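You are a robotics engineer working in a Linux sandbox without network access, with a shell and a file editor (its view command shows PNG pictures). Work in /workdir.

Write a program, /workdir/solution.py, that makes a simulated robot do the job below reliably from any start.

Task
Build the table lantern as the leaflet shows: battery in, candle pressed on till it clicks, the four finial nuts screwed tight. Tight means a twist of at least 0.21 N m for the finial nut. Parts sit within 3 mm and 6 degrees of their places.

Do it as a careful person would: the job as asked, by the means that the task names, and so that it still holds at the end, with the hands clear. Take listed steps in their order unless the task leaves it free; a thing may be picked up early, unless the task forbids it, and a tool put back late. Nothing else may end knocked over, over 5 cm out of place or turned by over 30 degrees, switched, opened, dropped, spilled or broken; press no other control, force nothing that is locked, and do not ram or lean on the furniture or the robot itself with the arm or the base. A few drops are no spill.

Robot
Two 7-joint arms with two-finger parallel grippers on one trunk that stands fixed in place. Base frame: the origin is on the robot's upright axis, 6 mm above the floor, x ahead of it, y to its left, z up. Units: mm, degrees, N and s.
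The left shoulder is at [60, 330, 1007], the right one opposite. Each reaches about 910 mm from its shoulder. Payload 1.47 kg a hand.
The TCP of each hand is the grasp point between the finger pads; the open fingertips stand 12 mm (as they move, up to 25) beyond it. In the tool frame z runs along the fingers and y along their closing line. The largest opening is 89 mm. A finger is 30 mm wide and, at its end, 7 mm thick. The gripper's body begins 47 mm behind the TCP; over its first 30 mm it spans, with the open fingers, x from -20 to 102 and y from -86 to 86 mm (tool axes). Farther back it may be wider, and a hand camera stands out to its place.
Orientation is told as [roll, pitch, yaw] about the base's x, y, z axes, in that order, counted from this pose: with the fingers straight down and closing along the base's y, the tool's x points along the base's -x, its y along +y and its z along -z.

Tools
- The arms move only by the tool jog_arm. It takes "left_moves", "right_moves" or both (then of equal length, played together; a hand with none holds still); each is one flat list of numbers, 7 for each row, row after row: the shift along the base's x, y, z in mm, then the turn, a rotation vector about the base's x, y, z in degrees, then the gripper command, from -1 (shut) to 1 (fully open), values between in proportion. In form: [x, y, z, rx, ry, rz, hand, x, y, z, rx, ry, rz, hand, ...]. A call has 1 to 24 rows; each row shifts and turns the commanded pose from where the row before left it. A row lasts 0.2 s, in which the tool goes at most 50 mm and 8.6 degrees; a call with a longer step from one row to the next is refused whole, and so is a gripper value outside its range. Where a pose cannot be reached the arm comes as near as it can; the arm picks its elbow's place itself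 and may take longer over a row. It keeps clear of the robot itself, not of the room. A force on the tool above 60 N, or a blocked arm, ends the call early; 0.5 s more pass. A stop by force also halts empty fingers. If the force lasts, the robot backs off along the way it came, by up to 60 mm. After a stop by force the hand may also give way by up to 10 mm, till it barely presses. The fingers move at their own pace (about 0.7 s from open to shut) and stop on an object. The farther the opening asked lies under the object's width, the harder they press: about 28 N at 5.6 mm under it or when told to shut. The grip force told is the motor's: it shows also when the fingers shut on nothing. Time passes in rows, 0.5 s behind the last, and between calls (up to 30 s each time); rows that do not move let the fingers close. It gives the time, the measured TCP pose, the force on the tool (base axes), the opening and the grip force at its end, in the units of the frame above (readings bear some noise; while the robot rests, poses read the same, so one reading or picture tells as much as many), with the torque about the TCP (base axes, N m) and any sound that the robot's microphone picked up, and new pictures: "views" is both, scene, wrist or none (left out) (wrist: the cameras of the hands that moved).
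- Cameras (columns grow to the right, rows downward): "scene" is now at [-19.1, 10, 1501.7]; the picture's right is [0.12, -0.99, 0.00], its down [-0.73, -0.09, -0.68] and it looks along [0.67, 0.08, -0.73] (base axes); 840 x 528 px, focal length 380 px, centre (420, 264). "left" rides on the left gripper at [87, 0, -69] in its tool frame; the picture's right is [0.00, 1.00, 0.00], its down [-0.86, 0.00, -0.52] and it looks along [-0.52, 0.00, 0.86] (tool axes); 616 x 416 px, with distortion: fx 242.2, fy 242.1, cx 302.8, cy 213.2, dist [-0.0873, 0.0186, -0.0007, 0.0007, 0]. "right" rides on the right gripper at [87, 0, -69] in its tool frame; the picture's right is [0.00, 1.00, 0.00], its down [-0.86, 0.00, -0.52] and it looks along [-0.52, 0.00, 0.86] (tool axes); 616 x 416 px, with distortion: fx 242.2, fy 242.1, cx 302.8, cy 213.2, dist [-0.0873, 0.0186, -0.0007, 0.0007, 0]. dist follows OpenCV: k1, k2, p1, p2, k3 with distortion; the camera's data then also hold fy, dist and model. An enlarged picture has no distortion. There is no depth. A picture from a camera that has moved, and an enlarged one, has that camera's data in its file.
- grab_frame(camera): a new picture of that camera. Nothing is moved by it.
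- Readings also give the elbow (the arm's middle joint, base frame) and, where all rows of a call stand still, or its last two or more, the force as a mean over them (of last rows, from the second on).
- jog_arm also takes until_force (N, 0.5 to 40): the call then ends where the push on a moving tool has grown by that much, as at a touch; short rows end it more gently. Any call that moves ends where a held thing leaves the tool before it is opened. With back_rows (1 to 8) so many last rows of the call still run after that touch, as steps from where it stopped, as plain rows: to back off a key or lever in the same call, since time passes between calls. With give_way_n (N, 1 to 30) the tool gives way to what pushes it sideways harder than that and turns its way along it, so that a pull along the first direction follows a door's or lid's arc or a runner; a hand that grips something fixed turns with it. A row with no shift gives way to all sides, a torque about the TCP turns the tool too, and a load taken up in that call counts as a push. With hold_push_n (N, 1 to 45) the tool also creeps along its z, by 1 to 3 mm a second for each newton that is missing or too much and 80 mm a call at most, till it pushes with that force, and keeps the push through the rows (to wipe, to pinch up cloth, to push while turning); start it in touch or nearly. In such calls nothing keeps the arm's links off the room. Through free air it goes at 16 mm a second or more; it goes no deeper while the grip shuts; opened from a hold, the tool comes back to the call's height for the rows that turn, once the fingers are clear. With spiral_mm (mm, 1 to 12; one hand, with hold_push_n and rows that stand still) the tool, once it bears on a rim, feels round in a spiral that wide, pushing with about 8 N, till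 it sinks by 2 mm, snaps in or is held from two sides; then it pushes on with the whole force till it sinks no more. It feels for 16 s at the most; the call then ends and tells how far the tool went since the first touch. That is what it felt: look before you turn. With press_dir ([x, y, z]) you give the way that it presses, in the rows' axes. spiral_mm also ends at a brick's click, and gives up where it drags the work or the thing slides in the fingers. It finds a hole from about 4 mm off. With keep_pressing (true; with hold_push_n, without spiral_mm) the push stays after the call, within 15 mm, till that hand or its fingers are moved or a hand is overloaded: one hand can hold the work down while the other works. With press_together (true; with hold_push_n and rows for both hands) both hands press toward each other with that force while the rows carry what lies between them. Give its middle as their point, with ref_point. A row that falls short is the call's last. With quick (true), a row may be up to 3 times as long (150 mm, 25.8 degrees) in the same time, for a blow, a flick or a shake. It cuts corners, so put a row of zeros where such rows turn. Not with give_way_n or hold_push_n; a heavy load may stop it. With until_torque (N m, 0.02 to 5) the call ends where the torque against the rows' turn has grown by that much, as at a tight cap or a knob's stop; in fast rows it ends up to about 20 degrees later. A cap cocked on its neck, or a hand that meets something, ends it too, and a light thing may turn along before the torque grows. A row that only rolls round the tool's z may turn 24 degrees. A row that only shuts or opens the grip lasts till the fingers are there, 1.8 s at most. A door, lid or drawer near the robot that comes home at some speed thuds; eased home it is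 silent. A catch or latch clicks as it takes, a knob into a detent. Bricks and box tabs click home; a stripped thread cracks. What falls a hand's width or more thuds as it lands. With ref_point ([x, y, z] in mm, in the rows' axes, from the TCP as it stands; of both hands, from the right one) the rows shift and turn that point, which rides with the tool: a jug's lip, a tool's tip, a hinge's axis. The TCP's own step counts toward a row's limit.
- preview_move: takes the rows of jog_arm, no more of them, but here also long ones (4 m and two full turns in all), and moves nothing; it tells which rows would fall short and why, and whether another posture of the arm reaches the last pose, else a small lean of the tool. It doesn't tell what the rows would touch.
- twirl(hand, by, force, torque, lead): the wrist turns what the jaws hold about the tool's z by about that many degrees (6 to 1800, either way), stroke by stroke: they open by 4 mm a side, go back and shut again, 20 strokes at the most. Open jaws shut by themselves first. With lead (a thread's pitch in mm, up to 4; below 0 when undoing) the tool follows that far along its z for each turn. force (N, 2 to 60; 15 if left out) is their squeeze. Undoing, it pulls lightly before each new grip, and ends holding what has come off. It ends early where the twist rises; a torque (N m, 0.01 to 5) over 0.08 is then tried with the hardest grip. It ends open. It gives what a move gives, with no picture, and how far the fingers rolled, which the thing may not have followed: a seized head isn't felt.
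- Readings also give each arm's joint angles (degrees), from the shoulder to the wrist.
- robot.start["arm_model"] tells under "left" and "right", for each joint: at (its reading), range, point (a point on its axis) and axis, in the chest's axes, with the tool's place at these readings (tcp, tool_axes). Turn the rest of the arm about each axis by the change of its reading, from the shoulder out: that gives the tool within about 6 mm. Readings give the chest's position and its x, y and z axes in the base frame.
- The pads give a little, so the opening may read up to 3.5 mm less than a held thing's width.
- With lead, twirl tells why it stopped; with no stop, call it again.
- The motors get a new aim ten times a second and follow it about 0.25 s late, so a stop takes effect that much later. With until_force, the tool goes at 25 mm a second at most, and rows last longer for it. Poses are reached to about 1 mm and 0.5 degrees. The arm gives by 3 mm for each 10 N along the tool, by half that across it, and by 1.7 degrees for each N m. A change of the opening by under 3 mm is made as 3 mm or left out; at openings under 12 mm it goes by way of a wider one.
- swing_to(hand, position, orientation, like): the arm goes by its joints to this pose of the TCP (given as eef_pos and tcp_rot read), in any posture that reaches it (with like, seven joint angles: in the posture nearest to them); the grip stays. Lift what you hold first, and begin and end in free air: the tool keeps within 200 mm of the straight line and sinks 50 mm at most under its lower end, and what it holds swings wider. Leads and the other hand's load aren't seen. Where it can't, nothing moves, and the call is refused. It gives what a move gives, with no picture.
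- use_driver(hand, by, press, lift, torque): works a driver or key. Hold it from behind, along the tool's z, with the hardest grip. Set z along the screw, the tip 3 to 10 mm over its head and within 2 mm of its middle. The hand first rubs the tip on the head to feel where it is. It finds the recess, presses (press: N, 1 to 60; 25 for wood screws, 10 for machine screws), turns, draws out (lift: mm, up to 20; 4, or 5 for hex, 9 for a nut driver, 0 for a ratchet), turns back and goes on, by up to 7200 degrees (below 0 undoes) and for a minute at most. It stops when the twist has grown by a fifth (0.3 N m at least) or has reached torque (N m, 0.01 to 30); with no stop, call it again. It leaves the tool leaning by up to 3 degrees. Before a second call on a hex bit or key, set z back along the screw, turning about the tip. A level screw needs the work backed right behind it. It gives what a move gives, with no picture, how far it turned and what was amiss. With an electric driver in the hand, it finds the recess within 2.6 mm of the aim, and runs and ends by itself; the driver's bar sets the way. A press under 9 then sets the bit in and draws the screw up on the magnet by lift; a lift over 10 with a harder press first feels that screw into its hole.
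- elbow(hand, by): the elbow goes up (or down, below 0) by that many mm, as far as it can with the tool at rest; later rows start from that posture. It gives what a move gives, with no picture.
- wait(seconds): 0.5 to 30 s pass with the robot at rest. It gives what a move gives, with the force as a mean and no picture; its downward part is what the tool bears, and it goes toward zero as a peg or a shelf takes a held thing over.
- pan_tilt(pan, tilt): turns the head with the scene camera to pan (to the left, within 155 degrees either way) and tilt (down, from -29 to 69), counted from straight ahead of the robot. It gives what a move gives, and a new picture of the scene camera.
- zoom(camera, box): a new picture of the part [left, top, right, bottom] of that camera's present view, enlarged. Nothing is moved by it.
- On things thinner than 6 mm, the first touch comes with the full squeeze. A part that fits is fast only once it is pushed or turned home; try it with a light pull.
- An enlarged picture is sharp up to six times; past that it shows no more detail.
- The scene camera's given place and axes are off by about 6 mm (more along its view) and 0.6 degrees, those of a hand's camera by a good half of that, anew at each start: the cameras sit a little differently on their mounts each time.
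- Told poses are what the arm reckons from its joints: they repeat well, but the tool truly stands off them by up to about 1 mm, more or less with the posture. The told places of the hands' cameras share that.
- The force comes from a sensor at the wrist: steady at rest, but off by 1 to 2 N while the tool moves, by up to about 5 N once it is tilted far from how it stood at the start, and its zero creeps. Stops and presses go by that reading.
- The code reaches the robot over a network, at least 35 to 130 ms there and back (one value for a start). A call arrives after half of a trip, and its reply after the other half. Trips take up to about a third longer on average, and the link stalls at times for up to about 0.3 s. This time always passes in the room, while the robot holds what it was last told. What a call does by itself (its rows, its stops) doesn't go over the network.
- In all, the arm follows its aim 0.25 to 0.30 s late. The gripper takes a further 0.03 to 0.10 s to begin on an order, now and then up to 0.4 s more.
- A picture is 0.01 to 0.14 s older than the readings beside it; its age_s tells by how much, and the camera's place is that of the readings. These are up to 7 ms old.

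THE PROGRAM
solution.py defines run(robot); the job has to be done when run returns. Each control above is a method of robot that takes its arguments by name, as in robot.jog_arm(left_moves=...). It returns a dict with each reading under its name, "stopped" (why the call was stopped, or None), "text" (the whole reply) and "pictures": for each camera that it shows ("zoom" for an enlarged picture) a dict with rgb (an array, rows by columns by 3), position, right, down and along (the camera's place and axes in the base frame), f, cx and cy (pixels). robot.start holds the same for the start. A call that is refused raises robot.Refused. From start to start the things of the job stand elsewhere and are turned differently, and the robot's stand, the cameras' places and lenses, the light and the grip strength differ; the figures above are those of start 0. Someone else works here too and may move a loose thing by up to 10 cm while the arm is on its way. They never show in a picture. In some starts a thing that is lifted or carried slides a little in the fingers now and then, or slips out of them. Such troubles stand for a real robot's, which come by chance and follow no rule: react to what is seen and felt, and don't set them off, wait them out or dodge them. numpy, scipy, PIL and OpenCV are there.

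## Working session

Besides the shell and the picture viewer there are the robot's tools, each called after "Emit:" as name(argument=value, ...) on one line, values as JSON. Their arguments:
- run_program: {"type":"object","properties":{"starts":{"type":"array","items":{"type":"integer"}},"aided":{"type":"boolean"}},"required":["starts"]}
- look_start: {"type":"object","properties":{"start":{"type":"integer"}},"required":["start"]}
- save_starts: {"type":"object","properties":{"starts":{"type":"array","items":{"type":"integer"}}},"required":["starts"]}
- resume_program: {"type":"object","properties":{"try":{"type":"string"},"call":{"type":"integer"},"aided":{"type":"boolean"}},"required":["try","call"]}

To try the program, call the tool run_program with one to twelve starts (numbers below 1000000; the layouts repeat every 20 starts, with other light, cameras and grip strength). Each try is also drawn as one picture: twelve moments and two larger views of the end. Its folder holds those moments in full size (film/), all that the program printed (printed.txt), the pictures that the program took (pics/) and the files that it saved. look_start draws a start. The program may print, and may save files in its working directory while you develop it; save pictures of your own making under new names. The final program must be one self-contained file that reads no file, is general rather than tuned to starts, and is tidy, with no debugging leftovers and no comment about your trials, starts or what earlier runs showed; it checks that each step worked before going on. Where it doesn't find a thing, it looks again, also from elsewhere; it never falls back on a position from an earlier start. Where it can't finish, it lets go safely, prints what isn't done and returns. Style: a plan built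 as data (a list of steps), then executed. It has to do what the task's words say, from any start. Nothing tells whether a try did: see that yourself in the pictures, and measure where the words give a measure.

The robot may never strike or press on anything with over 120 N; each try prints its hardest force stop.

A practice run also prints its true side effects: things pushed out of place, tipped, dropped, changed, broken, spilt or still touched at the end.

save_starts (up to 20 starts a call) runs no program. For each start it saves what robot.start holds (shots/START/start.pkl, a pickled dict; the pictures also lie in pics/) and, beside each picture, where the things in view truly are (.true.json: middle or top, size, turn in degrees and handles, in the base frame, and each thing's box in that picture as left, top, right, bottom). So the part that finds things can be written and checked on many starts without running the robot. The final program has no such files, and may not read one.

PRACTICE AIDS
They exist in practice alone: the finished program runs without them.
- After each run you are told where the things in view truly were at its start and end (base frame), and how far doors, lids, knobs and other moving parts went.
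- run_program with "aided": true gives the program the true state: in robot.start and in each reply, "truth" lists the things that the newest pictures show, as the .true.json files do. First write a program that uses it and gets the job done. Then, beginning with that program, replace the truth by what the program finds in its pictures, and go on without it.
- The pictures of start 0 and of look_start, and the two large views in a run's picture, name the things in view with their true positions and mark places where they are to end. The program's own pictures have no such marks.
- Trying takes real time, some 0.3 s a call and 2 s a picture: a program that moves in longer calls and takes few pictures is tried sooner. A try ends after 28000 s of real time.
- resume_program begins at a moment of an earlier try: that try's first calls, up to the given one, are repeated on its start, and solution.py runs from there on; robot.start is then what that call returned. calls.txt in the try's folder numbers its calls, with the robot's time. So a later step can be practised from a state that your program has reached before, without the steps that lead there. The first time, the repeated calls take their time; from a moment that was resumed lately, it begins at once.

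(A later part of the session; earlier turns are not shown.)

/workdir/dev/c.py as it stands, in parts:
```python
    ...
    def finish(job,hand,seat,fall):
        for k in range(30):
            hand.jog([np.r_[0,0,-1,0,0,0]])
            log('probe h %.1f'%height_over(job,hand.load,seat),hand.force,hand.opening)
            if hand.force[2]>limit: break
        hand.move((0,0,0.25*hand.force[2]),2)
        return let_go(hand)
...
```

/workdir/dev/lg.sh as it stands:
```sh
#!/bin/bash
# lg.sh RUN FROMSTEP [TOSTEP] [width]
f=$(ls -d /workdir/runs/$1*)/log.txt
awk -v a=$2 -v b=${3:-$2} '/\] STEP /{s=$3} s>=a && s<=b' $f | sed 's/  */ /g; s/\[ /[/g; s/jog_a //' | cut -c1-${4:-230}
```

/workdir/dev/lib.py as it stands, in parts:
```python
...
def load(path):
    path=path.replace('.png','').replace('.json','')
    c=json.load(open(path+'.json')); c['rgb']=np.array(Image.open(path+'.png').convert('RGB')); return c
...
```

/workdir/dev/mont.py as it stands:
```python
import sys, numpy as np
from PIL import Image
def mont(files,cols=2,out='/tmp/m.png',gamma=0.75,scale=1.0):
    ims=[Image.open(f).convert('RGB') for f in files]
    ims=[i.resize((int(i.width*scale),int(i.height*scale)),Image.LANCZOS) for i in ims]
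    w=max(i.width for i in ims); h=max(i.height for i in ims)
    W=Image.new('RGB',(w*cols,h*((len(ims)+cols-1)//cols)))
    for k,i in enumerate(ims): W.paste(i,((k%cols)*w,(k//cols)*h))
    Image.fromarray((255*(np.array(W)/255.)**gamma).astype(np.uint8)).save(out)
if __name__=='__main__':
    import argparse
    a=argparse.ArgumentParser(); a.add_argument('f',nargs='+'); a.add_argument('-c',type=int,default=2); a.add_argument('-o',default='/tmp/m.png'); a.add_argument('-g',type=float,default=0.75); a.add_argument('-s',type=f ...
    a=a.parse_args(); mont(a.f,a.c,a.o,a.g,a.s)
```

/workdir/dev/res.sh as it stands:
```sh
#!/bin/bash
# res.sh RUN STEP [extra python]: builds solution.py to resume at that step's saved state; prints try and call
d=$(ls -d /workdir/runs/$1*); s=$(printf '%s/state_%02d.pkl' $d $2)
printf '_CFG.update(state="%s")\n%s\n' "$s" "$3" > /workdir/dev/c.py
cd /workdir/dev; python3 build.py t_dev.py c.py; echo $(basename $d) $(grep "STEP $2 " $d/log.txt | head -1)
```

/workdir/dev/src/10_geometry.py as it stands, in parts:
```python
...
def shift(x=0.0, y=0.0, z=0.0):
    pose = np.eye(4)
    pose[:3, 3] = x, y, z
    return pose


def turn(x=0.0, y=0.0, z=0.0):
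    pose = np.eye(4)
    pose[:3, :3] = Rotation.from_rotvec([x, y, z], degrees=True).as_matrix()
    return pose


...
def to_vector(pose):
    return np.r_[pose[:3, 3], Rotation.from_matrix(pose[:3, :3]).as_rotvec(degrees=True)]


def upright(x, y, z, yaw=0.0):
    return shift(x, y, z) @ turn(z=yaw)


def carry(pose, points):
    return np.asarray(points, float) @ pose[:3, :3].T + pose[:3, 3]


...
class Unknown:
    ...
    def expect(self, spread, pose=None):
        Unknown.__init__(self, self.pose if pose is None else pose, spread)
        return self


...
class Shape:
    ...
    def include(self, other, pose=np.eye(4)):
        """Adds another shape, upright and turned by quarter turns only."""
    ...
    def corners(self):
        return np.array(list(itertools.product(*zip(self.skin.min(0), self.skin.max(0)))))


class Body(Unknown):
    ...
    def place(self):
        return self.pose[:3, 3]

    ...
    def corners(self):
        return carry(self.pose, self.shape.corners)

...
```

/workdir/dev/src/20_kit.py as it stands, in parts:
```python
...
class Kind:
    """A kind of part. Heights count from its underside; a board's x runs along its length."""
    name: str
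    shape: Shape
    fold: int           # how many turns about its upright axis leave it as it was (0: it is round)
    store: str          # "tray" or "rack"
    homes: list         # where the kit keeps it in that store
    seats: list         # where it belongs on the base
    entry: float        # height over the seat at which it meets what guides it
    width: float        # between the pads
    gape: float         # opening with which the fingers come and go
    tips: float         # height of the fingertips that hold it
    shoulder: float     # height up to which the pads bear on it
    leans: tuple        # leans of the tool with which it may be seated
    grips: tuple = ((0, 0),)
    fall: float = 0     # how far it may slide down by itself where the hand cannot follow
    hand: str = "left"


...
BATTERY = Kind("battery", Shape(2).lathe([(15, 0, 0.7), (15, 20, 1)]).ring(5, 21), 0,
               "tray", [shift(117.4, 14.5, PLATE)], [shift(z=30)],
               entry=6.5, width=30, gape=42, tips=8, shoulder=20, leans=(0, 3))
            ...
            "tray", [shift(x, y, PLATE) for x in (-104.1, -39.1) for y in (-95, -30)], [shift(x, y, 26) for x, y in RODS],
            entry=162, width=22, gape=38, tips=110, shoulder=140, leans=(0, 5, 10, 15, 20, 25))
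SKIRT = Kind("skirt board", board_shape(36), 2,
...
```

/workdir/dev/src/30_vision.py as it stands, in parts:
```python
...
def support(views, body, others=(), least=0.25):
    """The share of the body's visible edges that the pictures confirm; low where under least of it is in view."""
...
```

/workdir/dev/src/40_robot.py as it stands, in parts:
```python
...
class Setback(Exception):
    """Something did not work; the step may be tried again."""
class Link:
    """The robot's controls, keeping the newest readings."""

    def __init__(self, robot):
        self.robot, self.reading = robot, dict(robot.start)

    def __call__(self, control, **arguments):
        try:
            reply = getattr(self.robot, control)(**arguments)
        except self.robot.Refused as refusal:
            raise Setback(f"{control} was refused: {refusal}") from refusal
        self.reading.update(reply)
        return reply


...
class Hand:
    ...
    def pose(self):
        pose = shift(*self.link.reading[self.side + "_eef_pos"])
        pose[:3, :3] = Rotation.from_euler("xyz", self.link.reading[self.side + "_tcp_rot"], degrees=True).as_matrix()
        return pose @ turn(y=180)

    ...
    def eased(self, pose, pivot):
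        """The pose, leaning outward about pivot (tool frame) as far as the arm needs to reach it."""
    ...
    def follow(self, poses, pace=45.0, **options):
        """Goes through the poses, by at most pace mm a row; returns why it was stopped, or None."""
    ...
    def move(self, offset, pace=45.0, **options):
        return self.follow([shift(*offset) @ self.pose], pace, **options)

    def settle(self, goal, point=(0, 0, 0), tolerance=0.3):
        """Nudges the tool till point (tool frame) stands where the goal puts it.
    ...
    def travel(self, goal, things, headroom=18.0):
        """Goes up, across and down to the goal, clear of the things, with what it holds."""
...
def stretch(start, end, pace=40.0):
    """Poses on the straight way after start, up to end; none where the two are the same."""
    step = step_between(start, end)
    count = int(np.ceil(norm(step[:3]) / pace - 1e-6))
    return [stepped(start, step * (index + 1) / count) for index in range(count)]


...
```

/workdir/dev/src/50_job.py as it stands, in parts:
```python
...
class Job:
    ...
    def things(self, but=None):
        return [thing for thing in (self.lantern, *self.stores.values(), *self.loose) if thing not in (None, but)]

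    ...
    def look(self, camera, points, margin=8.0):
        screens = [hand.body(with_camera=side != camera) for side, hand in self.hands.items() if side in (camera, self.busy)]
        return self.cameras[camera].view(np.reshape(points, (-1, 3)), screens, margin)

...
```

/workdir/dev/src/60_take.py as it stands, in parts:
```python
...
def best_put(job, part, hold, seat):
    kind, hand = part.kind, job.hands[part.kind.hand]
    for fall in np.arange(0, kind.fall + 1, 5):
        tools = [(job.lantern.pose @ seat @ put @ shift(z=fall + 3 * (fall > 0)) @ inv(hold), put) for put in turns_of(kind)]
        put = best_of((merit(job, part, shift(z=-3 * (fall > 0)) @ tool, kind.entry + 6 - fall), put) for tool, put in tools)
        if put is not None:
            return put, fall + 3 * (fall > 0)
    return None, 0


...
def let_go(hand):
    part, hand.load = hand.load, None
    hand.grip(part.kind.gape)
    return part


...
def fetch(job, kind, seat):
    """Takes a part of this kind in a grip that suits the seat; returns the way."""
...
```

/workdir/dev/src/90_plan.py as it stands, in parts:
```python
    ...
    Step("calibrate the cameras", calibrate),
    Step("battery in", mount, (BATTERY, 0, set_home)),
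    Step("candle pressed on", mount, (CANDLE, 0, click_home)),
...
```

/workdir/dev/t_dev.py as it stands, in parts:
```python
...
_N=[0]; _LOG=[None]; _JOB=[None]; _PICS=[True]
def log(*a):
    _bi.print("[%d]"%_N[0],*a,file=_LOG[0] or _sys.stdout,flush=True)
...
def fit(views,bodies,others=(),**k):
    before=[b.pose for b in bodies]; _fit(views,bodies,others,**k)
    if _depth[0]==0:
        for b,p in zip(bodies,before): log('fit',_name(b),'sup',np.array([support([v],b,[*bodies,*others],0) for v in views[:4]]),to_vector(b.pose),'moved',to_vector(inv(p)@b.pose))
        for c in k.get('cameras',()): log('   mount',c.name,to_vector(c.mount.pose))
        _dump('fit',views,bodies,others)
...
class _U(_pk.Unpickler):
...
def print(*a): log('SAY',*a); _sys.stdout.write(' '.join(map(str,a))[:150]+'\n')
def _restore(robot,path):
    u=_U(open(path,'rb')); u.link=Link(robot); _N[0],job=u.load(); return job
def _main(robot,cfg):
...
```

```bash
cd /workdir; python3 - <<'E'
import pickle,glob
for run in ['015','016']:
    f=open(glob.glob('runs/'+run+'*')[0]+'/rec.pkl','rb')
    while True:
        try: n,k,r=pickle.load(f)
        except EOFError: break
        if 'heard' in r.get('text',''):
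            print(run,n,{a:b for a,b in r.items() if a not in('pictures',)}); break
E
dev/lg.sh 016 3 4 200 | grep -v '\] \. ' | head -80
```

```text
016 jog_arm {'stopped': None, 'text': "t: 304.7\nleft_eef_pos: [586.4, 25.1, 826.3]\nleft_tcp_rot: [-0.1, -0.4, -177.2]\nleft_contact_force: [-2.8, 2.3, 6.9]\nleft_wrist_torque: [0.08, 0.01, 0.02]\nleft_grip_width: 44.8\nleft_finger_force: 27.2\nleft_joint angles: [-10.9, 52.1, 57.2, 88.3, -46.3, 66.2, 58.7]\nleft_elbow: [312.1, 334.0, 1165.1]\nright_eef_pos: [389.7, -500.4, 1097.1]\nright_tcp_rot: [-0.3, 0.3, 153.1]\nright_contact_force: [-0.2, 0.0, 0.0]\nright_wrist_torque: [0.02, -0.02, 0.01]\nright_grip_width: 89.0\nright_finger_force: 0.0\nright_joint angles: [-57.9, -23.1, 23.9, 116.1, 9.5, 85.0, -9.7]\nright_elbow: [40.0, -258.9, 1295.1]\nleft joints allow a turn about the tool's z of: [240.0, -170.0]\nchest position: [-0.1, -0.0, 1007.0]\nchest axes: [[1.0, 0.0, 0.0002], [0.0, 1.0, 0.0], [-0.0002, 0.0, 1.0]]\nhead pan, tilt: [-0.1, 47.9]\nheard: snap", 't': 304.7, 'left_eef_pos': [586.4, 25.1, 826.3], 'left_tcp_rot': [-0.1, -0.4, -177.2], 'left_contact_force': [-2.8, 2.3, 6.9], 'left_wrist_torque': [0.08, 0.01, 0.02], 'left_grip_width': 44.8, 'left_finger_force': 27.2, 'left_joint angles': [-10.9, 52.1, 57.2, 88.3, -46.3, 66.2, 58.7], 'left_elbow': [312.1, 334.0, 1165.1], 'right_eef_pos': [389.7, -500.4, 1097.1], 'right_tcp_rot': [-0.3, 0.3, 153.1], 'right_contact_force': [-0.2, 0.0, 0.0], 'right_wrist_torque': [0.02, -0.02, 0.01], 'right_grip_width': 89.0, 'right_finger_force': 0.0, 'right_joint angles': [-57.9, -23.1, 23.9, 116.1, 9.5, 85.0, -9.7], 'right_elbow': [40.0, -258.9, 1295.1], "left joints allow a turn about the tool's z of": [240.0, -170.0], 'chest position': [-0.1, -0.0, 1007.0], 'chest axes': [[1.0,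 0.0, 0.0002], [0.0, 1.0, 0.0], [-0.0002, 0.0, 1.0]], 'head pan, tilt': [-0.1, 47.9], 'heard': 'snap'}
[136] STEP 3 battery in t 210.7 cpu 1 real 0
[140] track battery (8, 0) sup 0.85 [771.68 326.06 757.65 0. -0. -0.62] moved [-1.26 -0.36 -0.24 0. -0. -0. ]
[148] fit battery sup [0.68 0.77] [586.16 24.77 953.53 -0.98 -0.05 2.78] moved [0.56 -0.26 0.78 -0.68 0.17 -0. ]
[148] fit lantern sup [0.82 0.79] [586.26 25.32 747.44 0. 0. 3. ] moved [-0.14 0.56 0.22 0. 0. 0.01]
[153] fit battery sup [0.76 0.86] [586.14 25.71 793.73 0.49 0.08 3.08] moved [-0.34 0.09 -0.2 0.27 0.2 0. ]
[153] fit lantern sup [0.9 0.75] [586.1 25.16 747.48 0. 0. 2.98] moved [-0.17 -0.15 0.04 -0. 0. -0.01]
[155] settled [0.07 0.16 9.25 -0.01 0.07 0.09]
[156] entered -0.6512111559122786 [0.35 -0.05 5.85 -0.01 0.07 0.09]
[157] probe h 5.8 [-0.1 0.2 2.6] 29.4
[158] probe h 5.6 [-0.5 0.6 4.2] 29.4
[159] probe h 5.1 [-1.4 1.1 5.6] 29.4
[160] probe h 5.0 [-1.5 1.4 6.3] 29.4
[161] probe h 4.6 [-2.2 1.6 7.4] 29.4
[162] probe h 4.2 [-3. 2.2 9. ] 29.4
[163] probe h 4.1 [-3.4 2.6 9.7] 29.4
[164] probe h 3.7 [-3.7 3.3 10.6] 29.4
[165] probe h 3.2 [-4. 2.6 12.1] 29.4
[166] probe h 2.7 [-4.7 3.1 13.1] 29.4
[167] probe h 2.2 [-4.7 3.1 13.2] 29.4
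[168] probe h 1.1 [-4.5 3.2 12.7] 29.4
[169] probe h 0.8 [-4.7 3.5 13.9] 29.4
[170] probe h 0.8 [-5.6 4.4 16.1] 29.4
[171] probe h 0.7 [-6.3 5. 17.8] 29.4
[172] probe h 0.7 [-7. 5.6 19.4] 29.4
[173] probe h 0.7 [-7.7 6.2 21.2] 29.4
[174] probe h 0.7 [-8.5 7. 23. ] 29.4
[175] probe h 0.7 [-9.2 7.4 24.5] 29.4
[176] probe h 0.7 [-10. 8.3 26.4] 29.4
[182] fit battery sup [0.79 0.94] [586.62 25.34 778.62 -0.07 0.14 2.98] moved [0.53 0.15 1.14 -0.07 0.14 0. ]
[182] fit lantern sup [0.9 0.74] [586.41 25.76 747.99 0. 0. 3. ] moved [0.35 0.58 0.51 0. 0. 0.02]
[182] seated battery [0.18 -0.43 0.63 -0.07 0.14 -0.02] 0.8629778460603612
[182] STEP 4 candle pressed on t 262.6 cpu 2 real 57
[186] track candle (8, 0) sup 0.85 [706.77 327.19 757.51 0. -0. -0.62] moved [-1.18 0.07 -0.37 0. -0. 0. ]
[195] fit candle sup [0.73 0.81] [586.53 25.02 954.34 -0.12 -0.2 2.88] moved [0.46 -0.1 0.42 -0.02 -0.09 -0. ]
[195] fit lantern sup [0.82 0.79] [586.36 25.39 748.22 0. 0. 2.98] moved [-0.07 -0.36 0.23 0. -0. -0.02]
[200] fit candle sup [0.74 0.83] [586.61 25.63 794.53 0.1 -0.34 2.98] moved [-0.13 -0.07 0.29 0.12 -0.25 0. ]
[200] fit lantern sup [0.54 0.75] [586.46 25.07 748.31 0. 0. 2.99] moved [0.09 -0.32 0.09 -0. 0. 0.01]
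[207] settled [-0.2 -0.35 8.42 0.1 0.05 -0.01]
[208] entered -3.8842230944601397 [-0.08 0.05 2.62 0.1 0.05 -0.01]
[209] probe h 1.5 [0.2 -0.2 0.2] 44.8
[210] probe h 1.2 [0. -0.2 1.6] 44.8
[211] probe h 1.1 [-0.5 0.4 4. ] 44.8
[212] probe h 1.0 [-1. 1. 5.9] 44.8
[213] probe h 1.0 [-1.3 1. 5.9] 44.8
[214] probe h 0.0 [-2.8 2.3 6.9] 44.8
[215] probe h 0.0 [-4.4 2.7 8.9] 44.8
[216] probe h 0.0 [-5.1 3.6 10.5] 44.8
[217] probe h 0.0 [-5.8 4.1 12.3] 44.8
[218] probe h 0.0 [-6.5 4.7 13.8] 44.8
[219] probe h 0.0 [-7.1 5.4 15.6] 44.8
[220] probe h 0.0 [-7.7 5.9 17.4] 44.8
[221] probe h -0.1 [-8.4 6.6 18.7] 44.8
[222] probe h -0.1 [-9.3 7.5 20.7] 44.8
[223] probe h -0.1 [-9.7 8. 22.4] 44.8
[224] probe h -0.1 [-10.9 8.9 24.4] 44.8
[225] probe h -0.1 [-10.4 8.5 25.4] 44.8
[226] probe h -0.1 [-9. 8.1 26.4] 44.8
[227] probe h -0.1 [-10.9 10. 28.7] 44.8
[228] probe h -0.1 [-10.6 9.5 29.4] 44.8
[229] probe h -0.1 [-10.8 9.4 30.6] 44.8
[230] probe h -0.1 [-11.2 9.8 32. ] 44.8
[231] probe h -0.1 [-12.8 11.7 34.7] 44.8
[232] probe h -0.2 [-13.1 11.4 35.8] 44.8
[233] probe h -0.2 [-14.7 13.3 38.4] 44.8
[234] probe h -0.2 [-15.1 13.5 39.9] 44.8
[235] probe h -0.2 [-15.8 14.1 41.5] 44.8
[241] fit candle sup [0.89 0.93] [586.26 25.17 777.48 0.07 -0.04 2.99] moved [-0.2 0.1 -0.83 0.06 -0.04 0. ]
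[241] fit lantern sup [0.78 0.76] [586.5 25.16 747.75 0. 0. 3.04] moved [0.05 0.08 -0.56 0. -0. 0.05]
[241] seated candle [-0.24 0.02 -0.27 0.06 -0.04 -0.05] 0.9112351864669004
```

```bash
cd /workdir/dev; python3 - <<'E'
import re
p='src/20_kit.py'; s=open(p).read()
s=s.replace('''    entry: float        # height over the seat at which it meets what guides it
''','''    gates: tuple        # heights over the seat at which it enters what guides it
''')
s=s.replace('entry=162,','gates=(162, 4),')
s=re.sub(r'entry=([\d.]+),',r'gates=(\1,),',s)
open(p,'w').write(s)
p='src/60_take.py'; s=open(p).read()
s=s.replace('kind.entry','kind.gates[0]')
open(p,'w').write(s)
p='src/40_robot.py'; s=open(p).read()
s=s.replace('''        self.robot, self.reading = robot, dict(robot.start)
''','''        self.robot, self.reading, self.sounds = robot, dict(robot.start), []
''').replace('''        self.reading.update(reply)
''','''        self.reading.update(reply)
        self.sounds += [str(reply["heard"])] if reply.get("heard") else []
''').replace("keeping the newest readings.","keeping the newest readings and what was heard.")
open(p,'w').write(s)
p='src/90_plan.py'; s=open(p).read()
s=s.replace("(BATTERY, 0, set_home)","(BATTERY, 0, push_home)")
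open(p,'w').write(s)
E
cat > src/70_seat.py <<'E'
# ---------------------------------------------------------------- seating a part

ROUND_ABOUT = [turn(z=angle) @ shift(radius) @ turn(z=-angle)
               for radius, angles in ((0.7, (0, 180, 90, 270)), (1.3, (45, 225, 135, 315, 0, 180, 90, 270))) for angle in angles]
SIDEWAYS = [upright(x, side * y, 0, side * yaw)
            for x, y, yaw in ((0, 0.7, 0), (0, 0, 0.9), (0, 1.4, 0), (0, 0.7, 0.9), (0, 0.7, -0.9)) for side in (1, -1)]


def sight_load(job, hand, seat, close):
    """Measures the held part and the lantern in the same two pictures."""
    part, lantern = hand.load, job.lantern
    job.link("wait", seconds=0.5)
    part.pose = hand.pose @ hand.hold
    mouth = carry(lantern.pose @ seat @ shift(z=part.kind.gates[0]), part.shape.corners[::2])
    points = np.r_[part.corners[::2] if close else part.corners, mouth]
    views = [job.look(hand.side, points, 14), job.look("scene", np.r_[part.corners, mouth], 30)]
    views[1].sag.expect((0.7, 0.7, 0.7, 0, 0, 0))
    free = 0.3 if close else 1.0
    part.expect(free * np.array([2, 2, 2, 1.5, 1.5, 1.5 * (part.kind.fold > 0)]))
    lantern.expect((1, 1, 0.6, 0, 0, 0.4))
    fit(views, [part, lantern], job.loose, slack=1.5 if close else 3)
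    hand.hold = inv(hand.pose) @ part.pose


def height_over(job, part, seat):
    return (inv(job.lantern.pose @ seat) @ part.pose)[2, 3]


def tool_over(job, hand, seat, height):
    """The tool's pose that holds its load this high over the seat."""
    return hand.eased(job.lantern.pose @ seat @ shift(z=height) @ inv(hand.hold), hand.hold[:3, 3])


def bring_over(job, hand, seat):
    """Brings the held part to just above what guides it."""
    kind = hand.load.kind
    clear = job.lantern.shape.corners[-1, 2] + 18 - seat[2, 3]
    hand.travel(tool_over(job, hand, seat, clear), job.things())
    sight_load(job, hand, seat, close=False)
    if hand.follow([tool_over(job, hand, seat, height) for height in np.linspace(clear, kind.gates[0] + 10, 5)], 5, until_force=5):
        raise Setback(f"the {kind.name} met something on its way down")
    sight_load(job, hand, seat, close=True)


def aim(job, hand, seat, height):
    goal = tool_over(job, hand, seat, height)
    hand.follow([goal], 4)
    hand.settle(goal, hand.hold[:3, 3])
    log("aimed", to_vector(inv(job.lantern.pose @ seat) @ hand.load.pose))


def lower(job, hand, seat, height):
    """Lowers the held part along its guide."""
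    far = height_over(job, hand.load, seat) - height
    if far > 1 and hand.move((0, 0, -far), 5, until_force=6) and height_over(job, hand.load, seat) > height + 3:
        raise Setback(f"the {hand.load.kind.name} sticks on its way down")


def pass_gate(job, hand, seat, gate):
    """Gets the held part into a guide; where it is blocked, it is lifted and tried a little to the side."""
    part = hand.load
    for offset in [np.eye(4), *(SIDEWAYS if part.kind.store == "rack" else ROUND_ABOUT)]:
        aim(job, hand, seat @ offset, gate + 2)
        hand.move((0, 0, -6), 1, until_force=3)
        log("gate", gate, to_vector(offset), height_over(job, part, seat) - gate)
        if height_over(job, part, seat) < gate - 2:
            return
        hand.move((0, 0, 2))
    raise Setback(f"the {part.kind.name} does not go in")


def set_home(job, hand, seat, fall):
    """Guides the part down to its seat, or as far as the hand can follow it."""
    part = hand.load
    for index, gate in enumerate(part.kind.gates):
        if index:
            lower(job, hand, seat, gate + 3)
        pass_gate(job, hand, seat, gate)
    lower(job, hand, seat, fall or 4)
    if not fall and height_over(job, part, seat) > 0.5:
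        hand.move((0, 0, -8), 1, until_force=4)
    log("lowered", to_vector(inv(job.lantern.pose @ seat) @ part.pose))
    if height_over(job, part, seat) > fall + 2.2:
        raise Setback(f"the {part.kind.name} does not go down")


def push_home(job, hand, seat, fall):
    """Pushes a tight part into its seat."""
    aim(job, hand, seat, hand.load.kind.gates[0] + 2)
    hand.move((0, 0, -28), 1.5, until_force=30)
    log("pushed", to_vector(inv(job.lantern.pose @ seat) @ hand.load.pose))


def click_home(job, hand, seat, fall):
    """Presses the part on till it clicks."""
    pass_gate(job, hand, seat, hand.load.kind.gates[0])
    job.link.sounds.clear()
    for force in (16, 28, 40):
        hand.move((0, 0, -5 - 0.6 * force), 1.5, until_force=force)
        log("pressed", to_vector(inv(job.lantern.pose @ seat) @ hand.load.pose), job.link.sounds)
        if job.link.sounds:
            return


def screw_home(job, hand, seat, fall):
    part = hand.load
    aim(job, hand, seat, part.kind.gates[0] + 2)
    hand.move((0, 0, -8), 1, until_force=3)
    log("set on", to_vector(inv(job.lantern.pose @ seat) @ part.pose))
    for _ in range(4):
        reply = job.link("twirl", hand=hand.side, by=1800, force=20, torque=0.27, lead=1.0)
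        part.pose = hand.pose @ hand.hold
        log("twirled", to_vector(inv(job.lantern.pose @ seat) @ part.pose), {k: v for k, v in reply.items() if not k.startswith(("left_", "right", "text", "chest"))})
        if reply["stopped"]:
            break


def check_seated(job, hand, part, seat):
    """Looks from above whether the part sits on its seat."""
    lantern = job.lantern
    clear = lantern.place[2] + max(lantern.shape.corners[-1, 2], seat[2, 3] + part.shape.corners[-1, 2]) + 45
    hand.follow([hand.eased(pose, (0, 0, 0)) for pose in stretch(hand.pose, shift(z=max(clear - hand.pose[2, 3], 10)) @ hand.pose)])
    job.link("wait", seconds=0.5)
    part.pose = lantern.pose @ seat
    views = [job.look(name, part.corners, 30) for name in (hand.side, "scene")]
    views[1].sag.expect((0.7, 0.7, 0.7, 0, 0, 0))
    fit(views, [part.expect((1, 1, 3, 1, 1, 2 * (part.kind.fold > 0))), lantern.expect((1, 1, 0.6, 0, 0, 0.4))], slack=3)
    log("seated", part.kind.name, to_vector(inv(lantern.pose @ seat) @ part.pose), support(views, part, [lantern]))


def mount(job, kind, index, finish):
    """Fetches a part, seats it and checks it."""
    seat = kind.seats[index]
    way = fetch(job, kind, seat)
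    hand = job.hands[kind.hand]
    bring_over(job, hand, seat @ way.put)
    finish(job, hand, seat @ way.put, way.fall)
    check_seated(job, hand, let_go(hand), seat)
    job.lantern.shape = Shape().include(job.lantern.shape).include(kind.shape, seat)
E
python3 - <<'E'
p='/workdir/dev/t_dev.py'; s=open(p).read()
s=s.replace("u=_U(open(path,'rb')); u.link=Link(robot); _N[0],job=u.load(); return job","u=_U(open(path,'rb')); u.link=Link(robot); _N[0],job=u.load(); return job")
open(p,'w').write(s)
E
./res.sh 016 6 "ATTEMPTS=1"; tail -3 ../runs/016*/calls.txt; sed -n 265,272p ../runs/016*/calls.txt | cut -c1-150
```

```text
built 1487 lines
016_start1 [269] STEP 6 post 2 t 364.2 cpu 5 real 169
290 394.0 s jog_arm
291 396.0 s jog_arm
292 397.7 s jog_arm
265 362.1 s jog_arm
266 363.1 s jog_arm
267 364.2 s wait
268 364.2 s zoom
269 364.3 s zoom
270 367.5 s jog_arm
271 368.6 s wait
272 368.6 s zoom
```

Emit:
resume_program(try="016_start1", call=269)

```text
start 1: the program ran to its end; ended at 654 s after 263 calls; force stops 0; side effects: lantern post0 is still touched; picture: runs/017_start1/film.png
truly, at the start (base frame, mm): lantern base middle [793.0, 23.0, 842.0], turned -98.0 degrees; lantern battery middle [773.0, 326.0, 769.0], turned -91.0 degrees; grooved post middle [617.0, 284.0, 828.0], turned -91.0 degrees; skirt board middle [593.0, -259.0, 776.0], turned -85.0 degrees; lattice panel middle [604.0, -383.0, 808.0], turned -85.0 degrees; grooved post middle [616.0, 219.0, 828.0], turned -91.0 degrees; skirt board middle [643.0, -254.0, 776.0], turned -85.0 degrees; lattice panel middle [654.0, -378.0, 808.0], turned -85.0 degrees; grooved post middle [552.0, 285.0, 828.0], turned -91.0 degrees; skirt board middle [693.0, -250.0, 776.0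], turned -85.0 degrees; lattice panel middle [704.0, -373.0, 808.0], turned -85.0 degrees; grooved post middle [551.0, 220.0, 828.0], turned -91.0 degrees; skirt board middle [742.0, -245.0, 776.0], turned -85.0 degrees; lattice panel middle [754.0, -369.0, 808.0], turned -85.0 degrees; top frame middle [599.0, 392.0, 771.0], turned -91.0 degrees; lantern roof middle [749.0, 414.0, 780.0], turned -91.0 degrees
truly, at the end (base frame, mm): lantern base middle [588.0, 23.0, 842.0], turned -89.0 degrees; grooved post middle [536.0, 74.0, 850.0], turned -87.0 degrees; skirt board middle [593.0, -259.0, 776.0], turned -85.0 degrees; lattice panel middle [604.0, -383.0, 808.0], turned -85.0 degrees; grooved post middle [538.0, -30.0, 844.0], turned -88.0 degrees; skirt board middle [643.0, -254.0, 776.0], turned -85.0 degrees; lattice panel middle [654.0, -378.0, 808.0], turned -85.0 degrees; grooved post middle [639.0, 77.0, 844.0], turned -89.0 degrees; skirt board middle [693.0, -250.0, 776.0], turned -85.0 degrees; lattice panel middle [704.0, -373.0, 808.0], turned -85.0 degrees; grooved post middle [641.0, -28.0, 844.0], turned -89.0 degrees; skirt board middle [742.0, -245.0, 776.0], turned -85.0 degrees; lattice panel middle [754.0, -369.0, 808.0], turned -85.0 degrees; top frame middle [599.0, 392.0, 771.0], turned -91.0 degrees; lantern roof middle [749.0, 414.0, 780.0], turned -91.0 degrees; electric candle middle [588.0, 23.0, 818.0], turned -89.0 degrees
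post 4: the post does not go in
Not done: post 4; skirt board 1; skirt board 2; skirt board 3; skirt board 4; lattice panel 1; lattice panel 2; lattice panel 3; lattice panel 4; top
```

```bash
cd /workdir; ls runs | tail -3; dev/lg.sh 017 6 8 200 | grep -v '\] \. ' | head -120
```

```text
015_start1
016_start1
017_start1
[269] STEP 6 post 2 t 364.3 cpu 1 real 0
[272] track post (8, 5) sup 0.75 [551.09 285.04 757.75 0. -0. -0.9 ] moved [0.11 0.73 -0.14 0. -0. -0.28]
[281] fit post sup [0.68 0.7 ] [635.06 79.59 953.05 -0.57 -0.9 2.62] moved [-0.04 0.02 -0.02 0.01 -0.18 0.02]
[281] fit lantern sup [0.76 0.76] [586.17 24.75 747.4 0. 0. 3.1 ] moved [-0.75 -0.15 -0.23 0. -0. 0.05]
[285] fit post sup [0.8 0.72] [636.26 79.99 945.89 0.02 -0.56 3.29] moved [-0.33 -0.17 -0.14 -0.1 -0.28 -0.03]
[285] fit lantern sup [0.79 0.77] [586.21 25.06 747.06 0. 0. 3.01] moved [0.06 0.31 -0.35 -0. -0. -0.09]
[293] aimed [0.18 0.29 163.44 0.01 -0.06 0.28]
[294] gate 162 [0. 0. 0. 0. 0. 0.] -4.063717339281425
[306] aimed [0.34 -0.61 6.04 0.01 -0.06 -0.22]
[307] gate 4 [0. 0. 0. 0. 0. 0.] 0.8345398665451285
[310] aimed [-0.13 0.08 6.34 0.01 -0.06 -0.22]
[311] gate 4 [0.7 0. 0. 0. 0. 0. ] -3.463717339180562
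[312] lowered [0.48 0.19 0.54 0.01 -0.06 -0.22]
[317] fit post sup [0.72 0.74] [635.58 80.22 773.1 0.07 0.18 2.57] moved [0.19 0.48 0.05 0.07 0.17 -0.44]
[317] fit lantern sup [0.66 0.76] [587.29 25.59 747.15 0. 0. 2.61] moved [1.1 0.47 0.1 0. -0. -0.41]
[317] seated post [-1.28 0.38 -0.05 0.07 0.17 -0.04] 0.7303188634195117
[317] STEP 7 post 3 t 421.2 cpu 2 real 69
[320] track post (8, 5) sup 0.78 [614.74 219.06 757.79 0. -0. -0.84] moved [-0.53 0.45 -0.1 0. -0. -0.22]
[328] fit post sup [0.66 0.68] [539.31 -27.83 953.07 -0.15 -0.38 1.96] moved [0.75 0.21 -0.22 -0.26 -0.38 -0.3 ]
[328] fit lantern sup [0.76 0.72] [586.87 25.54 747.63 0. 0. 2.51] moved [-0.43 -0.03 0.48 -0. 0. -0.1 ]
[332] fit post sup [0.77 0.71] [536.07 -29.26 946.19 -0.26 0.04 2.38] moved [-0.66 -0.04 0.32 -0.1 -0.07 -0.08]
[332] fit lantern sup [0.89 0.72] [586.86 25.81 747.35 0. 0. 2.56] moved [0.01 0.27 -0.28 0. -0. 0.05]
[335] aimed [-0.14 -0.23 163.74 0.24 0.05 0.31]
[336] gate 162 [0. 0. 0. 0. 0. 0.] -3.4574553798510124
[347] aimed [-0.36 -0.21 6.44 -0.36 0.05 -0.48]
[348] gate 4 [0. 0. 0. 0. 0. 0.] 0.23898214359348913
[356] aimed [0.26 0.11 5.44 0.14 -0.15 0.22]
[357] gate 4 [0.7 0. 0. 0. 0. 0. ] 0.6361766432288505
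[360] aimed [0.05 -0.25 5.94 0.04 -0.15 0.12]
[361] gate 4 [-0.7 0. 0. 0. 0. 0. ] 0.4398140604762375
[372] aimed [-0.31 -0.94 6.25 -0.26 0.45 -0.18]
[373] gate 4 [0. 0.7 0. 0. 0. 0. ] -3.452132058342727
[374] lowered [0.03 0.19 0.75 -0.16 0.35 -0.08]
[379] fit post sup [0.72 0.72] [537.37 -27.65 773.12 0.14 0.29 2.94] moved [0.17 0.81 -0.23 0.14 0.29 0.38]
[379] fit lantern sup [0.78 0.75] [588.35 25.95 747.38 0. 0. 2.55] moved [1.49 0.08 0.03 -0. -0. -0.01]
[379] seated post [-1.32 0.72 -0.25 0.14 0.29 0.39] 0.7224922368263099
[379] STEP 8 post 4 t 493.8 cpu 4 real 179
[382] track post (8, 5) sup 0.80 [615.89 284.1 757.86 0. -0. -0.75] moved [-0.09 0.49 -0.03 0. -0. -0.13]
[390] fit post sup [0.69 0.71] [534.96 75.08 953.28 -0.24 -0.54 2.27] moved [0.19 -0.43 -0.78 0.05 -0.33 0.02]
[390] fit lantern sup [0.8 0.73] [587.97 25.88 746.96 0. 0. 2.53] moved [-0.39 -0.06 -0.42 0. 0. -0.02]
[394] fit post sup [0.76 0.69] [533.86 76.13 945.34 0.09 -0.22 2.58] moved [-0.4 -0.29 0.36 -0.27 -0.09 -0.18]
[394] fit lantern sup [0.83 0.73] [588.03 26.12 746.78 0. 0. 2.5 ] moved [0.07 0.24 -0.17 0. -0. -0.03]
[400] aimed [-0.32 0.08 163.77 0.08 0.28 0.08]
[401] gate 162 [0. 0. 0. 0. 0. 0.] -3.6315665114901776
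[413] aimed [0.39 0.34 5.77 0.08 0.28 0.18]
[414] gate 4 [0. 0. 0. 0. 0. 0.] 0.5684334888370586
[425] aimed [0.38 -0.16 5.85 -0.12 -0.52 -0.32]
[426] gate 4 [0.7 0. 0. 0. 0. 0. ] 0.4467243038579909
[432] aimed [0.05 -0.07 6.45 -0.22 -0.12 0.09]
[433] gate 4 [-0.7 0. 0. 0. 0. 0. ] 0.5534908840774051
[444] aimed [0.02 0.54 5.96 0.18 -0.02 -0.12]
[445] gate 4 [0. 0.7 0. 0. 0. 0. ] 1.7592183236275787
[456] aimed [0.35 -0.6 5.75 -0.32 -0.52 -0.22]
[457] gate 4 [-0. -0.7 0. 0. 0. 0. ] 0.6467766005074509
[464] aimed [-0.22 -0.32 5.86 -0.12 0.08 -0.22]
[465] gate 4 [0.92 0.92 0. 0. 0. 0. ] 0.6562111023063153
[470] aimed [-0.02 0.2 5.76 0.18 -0.12 0.38]
[471] gate 4 [-0.92 -0.92 0. 0. 0. 0. ] 0.6592183237339668
[478] aimed [0.07 -0.08 6.16 -0.22 -0.02 -0.21]
[479] gate 4 [-0.92 0.92 0. 0. 0. 0. ] 0.6562111015971368
[485] aimed [-0.06 0.08 6.37 0.68 -0.01 0.38]
[486] gate 4 [0.92 -0.92 0. 0. 0. 0. ] 1.4724585287441414
[497] aimed [-0.14 1.21 5.15 -0.12 -0.32 0.08]
[498] gate 4 [1.3 0. 0. 0. 0. 0. ] 0.5511820891090338
[508] aimed [-0.31 -0.02 5.57 -0.12 0.28 -0.32]
[509] gate 4 [-1.3 0. 0. 0. 0. 0. ] 0.5668402018590086
[518] aimed [0.19 0.28 5.96 0.28 -0.22 0.28]
[519] gate 4 [0. 1.3 0. 0. 0. 0. ] 0.6560146975473344
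[530] aimed [-0.09 -0.76 6.16 -0.12 -0.02 -0.22]
[531] gate 4 [-0. -1.3 0. 0. 0. 0. ] 0.5562111025639069
[532] SAY post 4: the post does not go in
[532] SAY Not done: post 4; skirt board 1; skirt board 2; skirt board 3; skirt board 4; lattice panel 1; lattice panel 2; lattice panel 3; lattice panel 4; top frame; finial nut 1 tight; finial nut 2 
[532] END t 653.8 cpu 5 real 447
```

```bash
cd /workdir; dev/lg.sh 017 8 8 170 | sed -n '18,110p' | sed "s/{'until_force': /{uf/; s/(left hand): on the row's line.*//"
```

```text
[396] . l 1 [0. 0. 0.] t 514.9 [535.5, 75.2, 1072.1] [-0.6, -0.9, -177.1] F [0.7, 0.1, 0.3] w 22.1 
[397] . l 2 [0.4 0. -0.2] t 515.9 [535.5, 75.2, 1072.1] [-0.6, -0.9, -177.1] F [0.7, 0.1, 0.4] w 22.1 
[398] . l 2 [0.4 0. -0.2] t 516.9 [536.7, 75.2, 1070.9] [-0.6, -0.9, -177.1] F [0.6, 0.0, 0.3] w 22.1 
[399] . l 2 [-0.3 0. 0.6] t 517.9 [536.7, 75.4, 1071.8] [-0.6, -0.9, -177.1] F [0.6, 0.2, 0.5] w 22.1 
[400] . l 2 [-0.3 -0.1 0. ] t 518.9 [535.9, 75.3, 1071.6] [-0.6, -0.9, -177.1] F [0.2, 0.2, 0.6] w 22.1 
[400] aimed [-0.32 0.08 163.77 0.08 0.28 0.08]
[401] . l 6 [0. 0. -6.] {uf3} t 520.7 [535.4, 75.3, 1066.2] [-0.6, -0.9, -177.1] F [0.4, 0.2, 0.6] w 22.1 
[401] gate 162 [0. 0. 0. 0. 0. 0.] -3.6315665114901776
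[402] . l 24 [0. 0. -117.2] {uf6} t 526.1 [535.2, 75.0, 948.0] [-0.6, -0.8, -177.1] F [0.6, 0.2, 0.6] w 22.1 
[403] . l 7 [0. 0. -34.2] {uf6} t 528.1 [535.1, 75.2, 914.0] [-0.6, -0.8, -177.1] F [0.0, 0.2, 0.3] w 22.1 
[404] . l 1 [0.5 0.2 -0.2] t 528.9 [535.2, 75.1, 914.1] [-0.6, -0.9, -177.1] F [-2.3, 0.0, 0.6] w 22.1 
[405] . l 1 [0. 0. 0.] t 529.6 [535.2, 75.1, 914.1] [-0.6, -0.9, -177.1] F [-4.1, 1.9, 2.2] w 22.1 
[406] . l 2 [0.6 0.1 -0.2] t 530.6 [535.3, 75.2, 914.1] [-0.6, -0.9, -177.1] F [-3.1, 0.9, 0.9] w 22.1 
[407] . l 2 [0.6 0. -0.2] t 531.6 [536.6, 75.6, 913.7] [-0.6, -0.9, -177.1] F [-4.2, 3.0, 3.1] w 22.1 
[408] . l 2 [-0.2 -0.2 0.1] t 532.6 [536.6, 75.6, 913.7] [-0.6, -0.9, -177.1] F [-4.2, 3.0, 3.0] w 22.1 
[409] . l 2 [-0.2 -0.2 0.1] t 533.6 [536.6, 75.6, 913.6] [-0.6, -0.9, -177.1] F [-4.1, 3.0, 2.7] w 22.1 
[410] . l 2 [-0.2 -0.2 0.1] t 534.6 [536.6, 75.6, 913.6] [-0.6, -0.9, -177.0] F [-1.6, 2.6, 1.2] w 22.1 
[411] . l 2 [-0.2 -0.2 0.1] t 535.6 [536.6, 75.6, 913.6] [-0.6, -0.9, -177.0] F [-1.5, 2.5, 1.2] w 22.1 
[412] . l 2 [-0.2 -0.2 0.1] t 536.6 [536.6, 75.6, 913.6] [-0.6, -0.9, -177.0] F [-1.5, 2.4, 1.1] w 22.1 
[413] . l 2 [-0.2 -0.2 0.1] t 537.6 [536.6, 75.6, 913.6] [-0.6, -0.9, -177.0] F [-1.6, 2.6, 1.1] w 22.1 
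[413] aimed [0.39 0.34 5.77 0.08 0.28 0.18]
[414] . l 6 [0. 0. -6.] {uf3} t 539.0 [536.6, 75.7, 912.4] [-0.6, -0.9, -177.0] F [-1.4, 2.8, 1.0] w 22.1 STOP 4 
[414] gate 4 [0. 0. 0. 0. 0. 0.] 0.5684334888370586
[415] . l 1 [0. 0. 2.] t 539.8 [536.6, 75.8, 913.8] [-0.6, -0.9, -177.0] F [-1.0, 2.7, -1.0] w 22.1 
[416] . l 1 [-0.3 -0.4 0. ] t 540.6 [536.4, 75.1, 913.8] [-0.6, -0.5, -177.5] F [-2.4, 3.6, -0.3] w 22.1 
[417] . l 1 [0. 0. 0.] t 541.4 [536.4, 75.1, 913.8] [-0.6, -0.4, -177.5] F [-1.8, 3.3, -0.5] w 22.1 
[418] . l 2 [-0.4 0.1 0. ] t 542.4 [535.8, 74.9, 914.9] [-0.5, -0.4, -177.5] F [1.3, 2.5, 0.4] w 22.1 
[419] . l 2 [-0. 0.3 -0.6] t 543.4 [536.1, 74.9, 914.2] [-0.6, -0.4, -177.5] F [-0.1, 3.6, 1.3] w 22.1 
[420] . l 2 [-0.2 0.2 -0.2] t 544.4 [536.1, 74.9, 914.2] [-0.6, -0.4, -177.5] F [-0.3, 3.8, 1.7] w 22.1 
[421] . l 2 [-0.2 0.2 -0.2] t 545.3 [535.1, 74.8, 913.4] [-0.5, -0.4, -177.6] F [0.7, 0.9, 0.5] w 22.1 
[422] . l 2 [0.4 0.4 0.3] t 546.3 [535.1, 74.8, 913.3] [-0.6, -0.4, -177.6] F [0.5, 0.5, 0.4] w 22.1 
[423] . l 2 [0.4 0.2 0.3] t 547.3 [535.5, 74.9, 913.8] [-0.5, -0.2, -177.6] F [-0.8, 0.3, 0.0] w 22.1 
[424] . l 2 [-0.1 0.3 0. ] t 548.3 [535.5, 75.6, 913.8] [-0.3, -0.1, -177.5] F [0.2, 0.1, 0.1] w 22.1 
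[425] . l 2 [-0.3 0.2 0. ] t 549.3 [535.4, 75.5, 913.7] [-0.4, -0.1, -177.5] F [0.4, 0.2, 0.2] w 22.1 
[425] aimed [0.38 -0.16 5.85 -0.12 -0.52 -0.32]
[426] . l 6 [0. 0. -6.] {uf3} t 550.9 [535.4, 75.5, 912.3] [-0.4, -0.1, -177.6] F [0.5, 0.3, 1.1] w 22.1 STOP 5 
[426] gate 4 [0.7 0. 0. 0. 0. 0. ] 0.4467243038579909
[427] . l 1 [0. 0. 2.] t 551.6 [535.4, 75.5, 914.5] [-0.4, -0.1, -177.5] F [0.7, -0.1, 0.2] w 22.1 
[428] . l 1 [-0.5 -0.1 -0.7] t 552.4 [535.3, 75.2, 913.8] [-0.4, -0.6, -177.0] F [0.4, 0.2, 0.5] w 22.1 
[429] . l 1 [0. 0. 0.] t 553.2 [535.3, 75.4, 913.6] [-0.4, -0.6, -177.0] F [0.4, 0.1, 0.3] w 22.1 
[430] . l 2 [-0.3 0.1 0.1] t 554.2 [535.3, 75.4, 913.6] [-0.4, -0.6, -177.0] F [0.4, 0.3, 0.2] w 22.1 
[431] . l 2 [-0.3 0.1 0.1] t 555.2 [534.8, 75.5, 913.6] [-0.4, -0.4, -177.0] F [1.8, 0.5, 0.1] w 22.1 
[432] . l 2 [-0.3 0.1 0.1] t 556.2 [534.6, 75.8, 914.3] [-0.3, -0.5, -177.1] F [1.3, 0.3, 0.4] w 22.1 
[432] aimed [0.05 -0.07 6.45 -0.22 -0.12 0.09]
[433] . l 6 [0. 0. -6.] {uf3} t 557.8 [534.8, 75.7, 912.4] [-0.4, -0.5, -177.0] F [0.9, 0.3, 1.0] w 22.1 STOP 5 
[433] gate 4 [-0.7 0. 0. 0. 0. 0. ] 0.5534908840774051
[434] . l 1 [0. 0. 2.] t 558.6 [534.4, 75.6, 914.3] [-0.3, -0.5, -177.0] F [1.3, -0.1, 0.1] w 22.1 
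[435] . l 1 [1.1 0.5 -0.5] t 559.5 [535.0, 75.8, 914.4] [-0.3, -0.6, -177.5] F [0.5, -1.7, -0.2] w 22.1 
[436] . l 1 [0. 0. 0.] t 560.2 [535.1, 76.0, 914.4] [-0.2, -0.7, -177.4] F [0.5, -2.3, 0.0] w 22.1 
[437] . l 2 [0.3 0.5 -0.3] t 561.2 [535.2, 76.0, 913.9] [-0.2, -0.6, -177.4] F [0.4, -1.7, 1.2] w 22.1 
[438] . l 2 [0.1 0.5 -0. ] t 562.2 [535.3, 76.2, 913.9] [-0.2, -0.7, -177.3] F [0.4, -2.0, 0.9] w 22.1 
[439] . l 2 [0.2 0.4 -0. ] t 563.2 [535.7, 77.4, 914.1] [-0.2, -0.7, -177.3] F [0.4, -3.4, 0.9] w 22.1 
[440] . l 2 [-0. -0.3 -0.2] t 564.2 [535.8, 77.6, 914.0] [-0.2, -0.7, -177.3] F [0.9, -3.3, 0.2] w 22.1 
[441] . l 2 [-0.1 -0.5 -0.1] t 565.2 [535.5, 76.9, 913.1] [-0.5, -0.6, -177.3] F [0.3, -0.9, 0.8] w 22.1 
[442] . l 2 [-0. -0.5 0.4] t 566.2 [535.6, 76.7, 913.9] [-0.6, -0.6, -177.3] F [0.2, -0.6, 0.3] w 22.1 
[443] . l 2 [-0.1 -0.5 -0. ] t 567.2 [535.6, 76.3, 913.8] [-0.8, -0.6, -177.3] F [-1.5, 3.6, 1.4] w 22.1 
[444] . l 2 [-0.1 -0.5 0. ] t 568.1 [535.5, 76.2, 913.8] [-0.7, -0.6, -177.3] F [-0.1, 2.7, 0.4] w 22.1 
[444] aimed [0.02 0.54 5.96 0.18 -0.02 -0.12]
[445] . l 6 [0. 0. -6.] {uf3} t 569.3 [535.5, 76.2, 913.6] [-0.7, -0.6, -177.4] F [0.5, 1.4, 0.1] w 22.1 STOP 3 
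[445] gate 4 [0. 0.7 0. 0. 0. 0. ] 1.7592183236275787
[446] . l 1 [0. 0. 2.] t 570.1 [535.5, 75.9, 914.7] [-0.7, -0.7, -177.3] F [-0.3, 2.9, -0.7] w 22.1 
[447] . l 1 [0.1 -1.2 -0.9] t 570.9 [535.0, 75.2, 914.8] [-0.7, -0.6, -177.3] F [-1.7, 4.1, 0.9] w 22.1 
[448] . l 1 [0. 0. 0.] t 571.6 [534.9, 75.0, 914.8] [-0.8, -0.6, -177.3] F [-1.5, 3.9, 0.8] w 22.1 
[449] . l 2 [0.4 -0.6 -0.6] t 572.6 [535.0, 74.6, 914.7] [-0.8, -0.6, -177.4] F [-2.9, 4.5, 2.8] w 22.1 
[450] . l 2 [0.3 -0.3 -0.5] t 573.6 [535.1, 74.3, 914.6] [-0.7, -0.6, -177.4] F [-2.7, 4.2, 2.8] w 22.1 
[451] . l 2 [0.3 -0. -0.5] t 574.6 [535.9, 73.6, 913.7] [-0.3, -0.3, -177.4] F [-4.2, 4.5, 3.2] w 22.1 
[452] . l 2 [-0.7 0.9 0.1] t 575.6 [535.6, 74.2, 913.6] [-0.2, -0.2, -177.4] F [0.2, 0.1, 0.3] w 22.1 
[453] . l 2 [-0.6 0.7 0.2] t 576.6 [535.5, 74.6, 913.5] [-0.2, -0.2, -177.4] F [1.0, -1.9, 0.1] w 22.1 
[454] . l 2 [-0.6 0.5 0.2] t 577.6 [534.7, 74.8, 913.6] [-0.2, -0.1, -177.4] F [1.7, -3.1, 0.2] w 22.1 
[455] . l 2 [-0.2 0.3 0.2] t 578.6 [534.7, 74.8, 913.6] [-0.2, -0.1, -177.4] F [1.8, -3.6, -0.1] w 22.1 
[456] . l 2 [-0.2 0.3 0.2] t 579.6 [534.7, 74.8, 913.6] [-0.2, -0.1, -177.4] F [1.8, -3.3, 0.5] w 22.1 
[456] aimed [0.35 -0.6 5.75 -0.32 -0.52 -0.22]
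[457] . l 6 [0. 0. -6.] {uf3} t 581.2 [534.6, 75.2, 912.5] [-0.2, -0.1, -177.4] F [1.7, -3.1, 0.2] w 22.1 STOP 5 
[457] gate 4 [-0. -0.7 0. 0. 0. 0. ] 0.6467766005074509
[458] . l 1 [0. 0. 2.] t 582.0 [534.8, 76.4, 913.7] [-0.2, -0.2, -177.3] F [1.2, -2.0, -0.6] w 22.1 
[459] . l 1 [1.6 -0. 0.1] t 582.8 [535.8, 75.7, 914.9] [-0.5, -0.7, -177.4] F [-0.4, -1.0, 0.5] w 22.1 
[460] . l 1 [0. 0. 0.] t 583.6 [535.8, 75.7, 914.8] [-0.5, -0.7, -177.4] F [-1.2, -1.2, 1.1] w 22.1 
[461] . l 2 [0.5 0.4 -0.6] t 584.6 [536.1, 75.9, 914.0] [-0.5, -0.6, -177.4] F [-2.2, -1.0, 1.3] w 22.1 
[462] . l 2 [0.2 0.3 -0.1] t 585.5 [536.2, 75.9, 913.9] [-0.4, -0.6, -177.4] F [-2.0, -0.9, 1.0] w 22.1 
[463] . l 2 [0.1 0.4 -0. ] t 586.5 [536.3, 76.2, 913.8] [-0.4, -0.7, -177.4] F [-2.7, -1.3, 1.0] w 22.1 
[464] . l 2 [0.2 0.3 0. ] t 587.5 [536.4, 76.3, 913.7] [-0.4, -0.7, -177.4] F [-2.0, -1.1, 1.0] w 22.1 
[464] aimed [-0.22 -0.32 5.86 -0.12 0.08 -0.22]
[465] . l 6 [0. 0. -6.] {uf3} t 588.9 [536.8, 76.7, 912.5] [-0.4, -0.6, -177.3] F [-0.6, -0.5, 1.1] w 22.1 STOP 4 
[465] gate 4 [0.92 0.92 0. 0. 0. 0. ] 0.6562111023063153
[466] . l 1 [0. 0. 2.] t 589.7 [536.9, 77.1, 914.5] [-0.3, -0.7, -177.4] F [-0.5, -1.2, -0.3] w 22.1 
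[467] . l 1 [-2.2 -2.7 -0.7] t 590.5 [535.7, 76.0, 914.4] [-0.7, -0.3, -176.8] F [1.7, 1.0, 0.1] w 22.1 
[468] . l 1 [0. 0. 0.] t 591.3 [535.3, 75.7, 914.4] [-0.7, -0.3, -176.8] F [1.4, 2.7, 0.5] w 22.1 
[469] . l 2 [-0.8 -1. -0.3] t 592.3 [534.5, 74.5, 913.8] [-0.7, -0.5, -176.8] F [0.3, 3.8, 1.6] w 22.1 
[470] . l 2 [-0. -0.3 0. ] t 593.3 [534.4, 74.2, 913.6] [-0.7, -0.5, -176.8] F [0.7, 3.0, 1.2] w 22.1 
[470] aimed [-0.02 0.2 5.76 0.18 -0.12 0.38]
[471] . l 6 [0. 0. -6.] {uf3} t 594.6 [534.4, 74.0, 912.5] [-0.7, -0.6, -176.9] F [1.1, 1.5, 0.8] w 22.1 STOP 4 
[471] gate 4 [-0.92 -0.92 0. 0. 0. 0. ] 0.6592183237339668
[472] . l 1 [0. 0. 2.] t 595.4 [534.3, 74.0, 914.1] [-0.7, -0.6, -176.9] F [0.6, 0.6, 0.1] w 22.1 
```

```bash
cd /workdir; python3 dev/mont.py runs/017_start1/dbg_0379_fit.jpg runs/017_start1/dbg_0394_fit.jpg -c 1 -s 0.6; ls runs/017_start1 | head -40
```

```text
calls.txt
cfg.pkl
dbg_0272_track.jpg
dbg_0281_fit.jpg
dbg_0285_fit.jpg
dbg_0317_fit.jpg
dbg_0320_track.jpg
dbg_0328_fit.jpg
dbg_0332_fit.jpg
dbg_0379_fit.jpg
dbg_0382_track.jpg
dbg_0390_fit.jpg
dbg_0394_fit.jpg
film
film.png
log.txt
pics
printed.txt
rec.pkl
solution.py
state_06.pkl
state_07.pkl
state_08.pkl
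```

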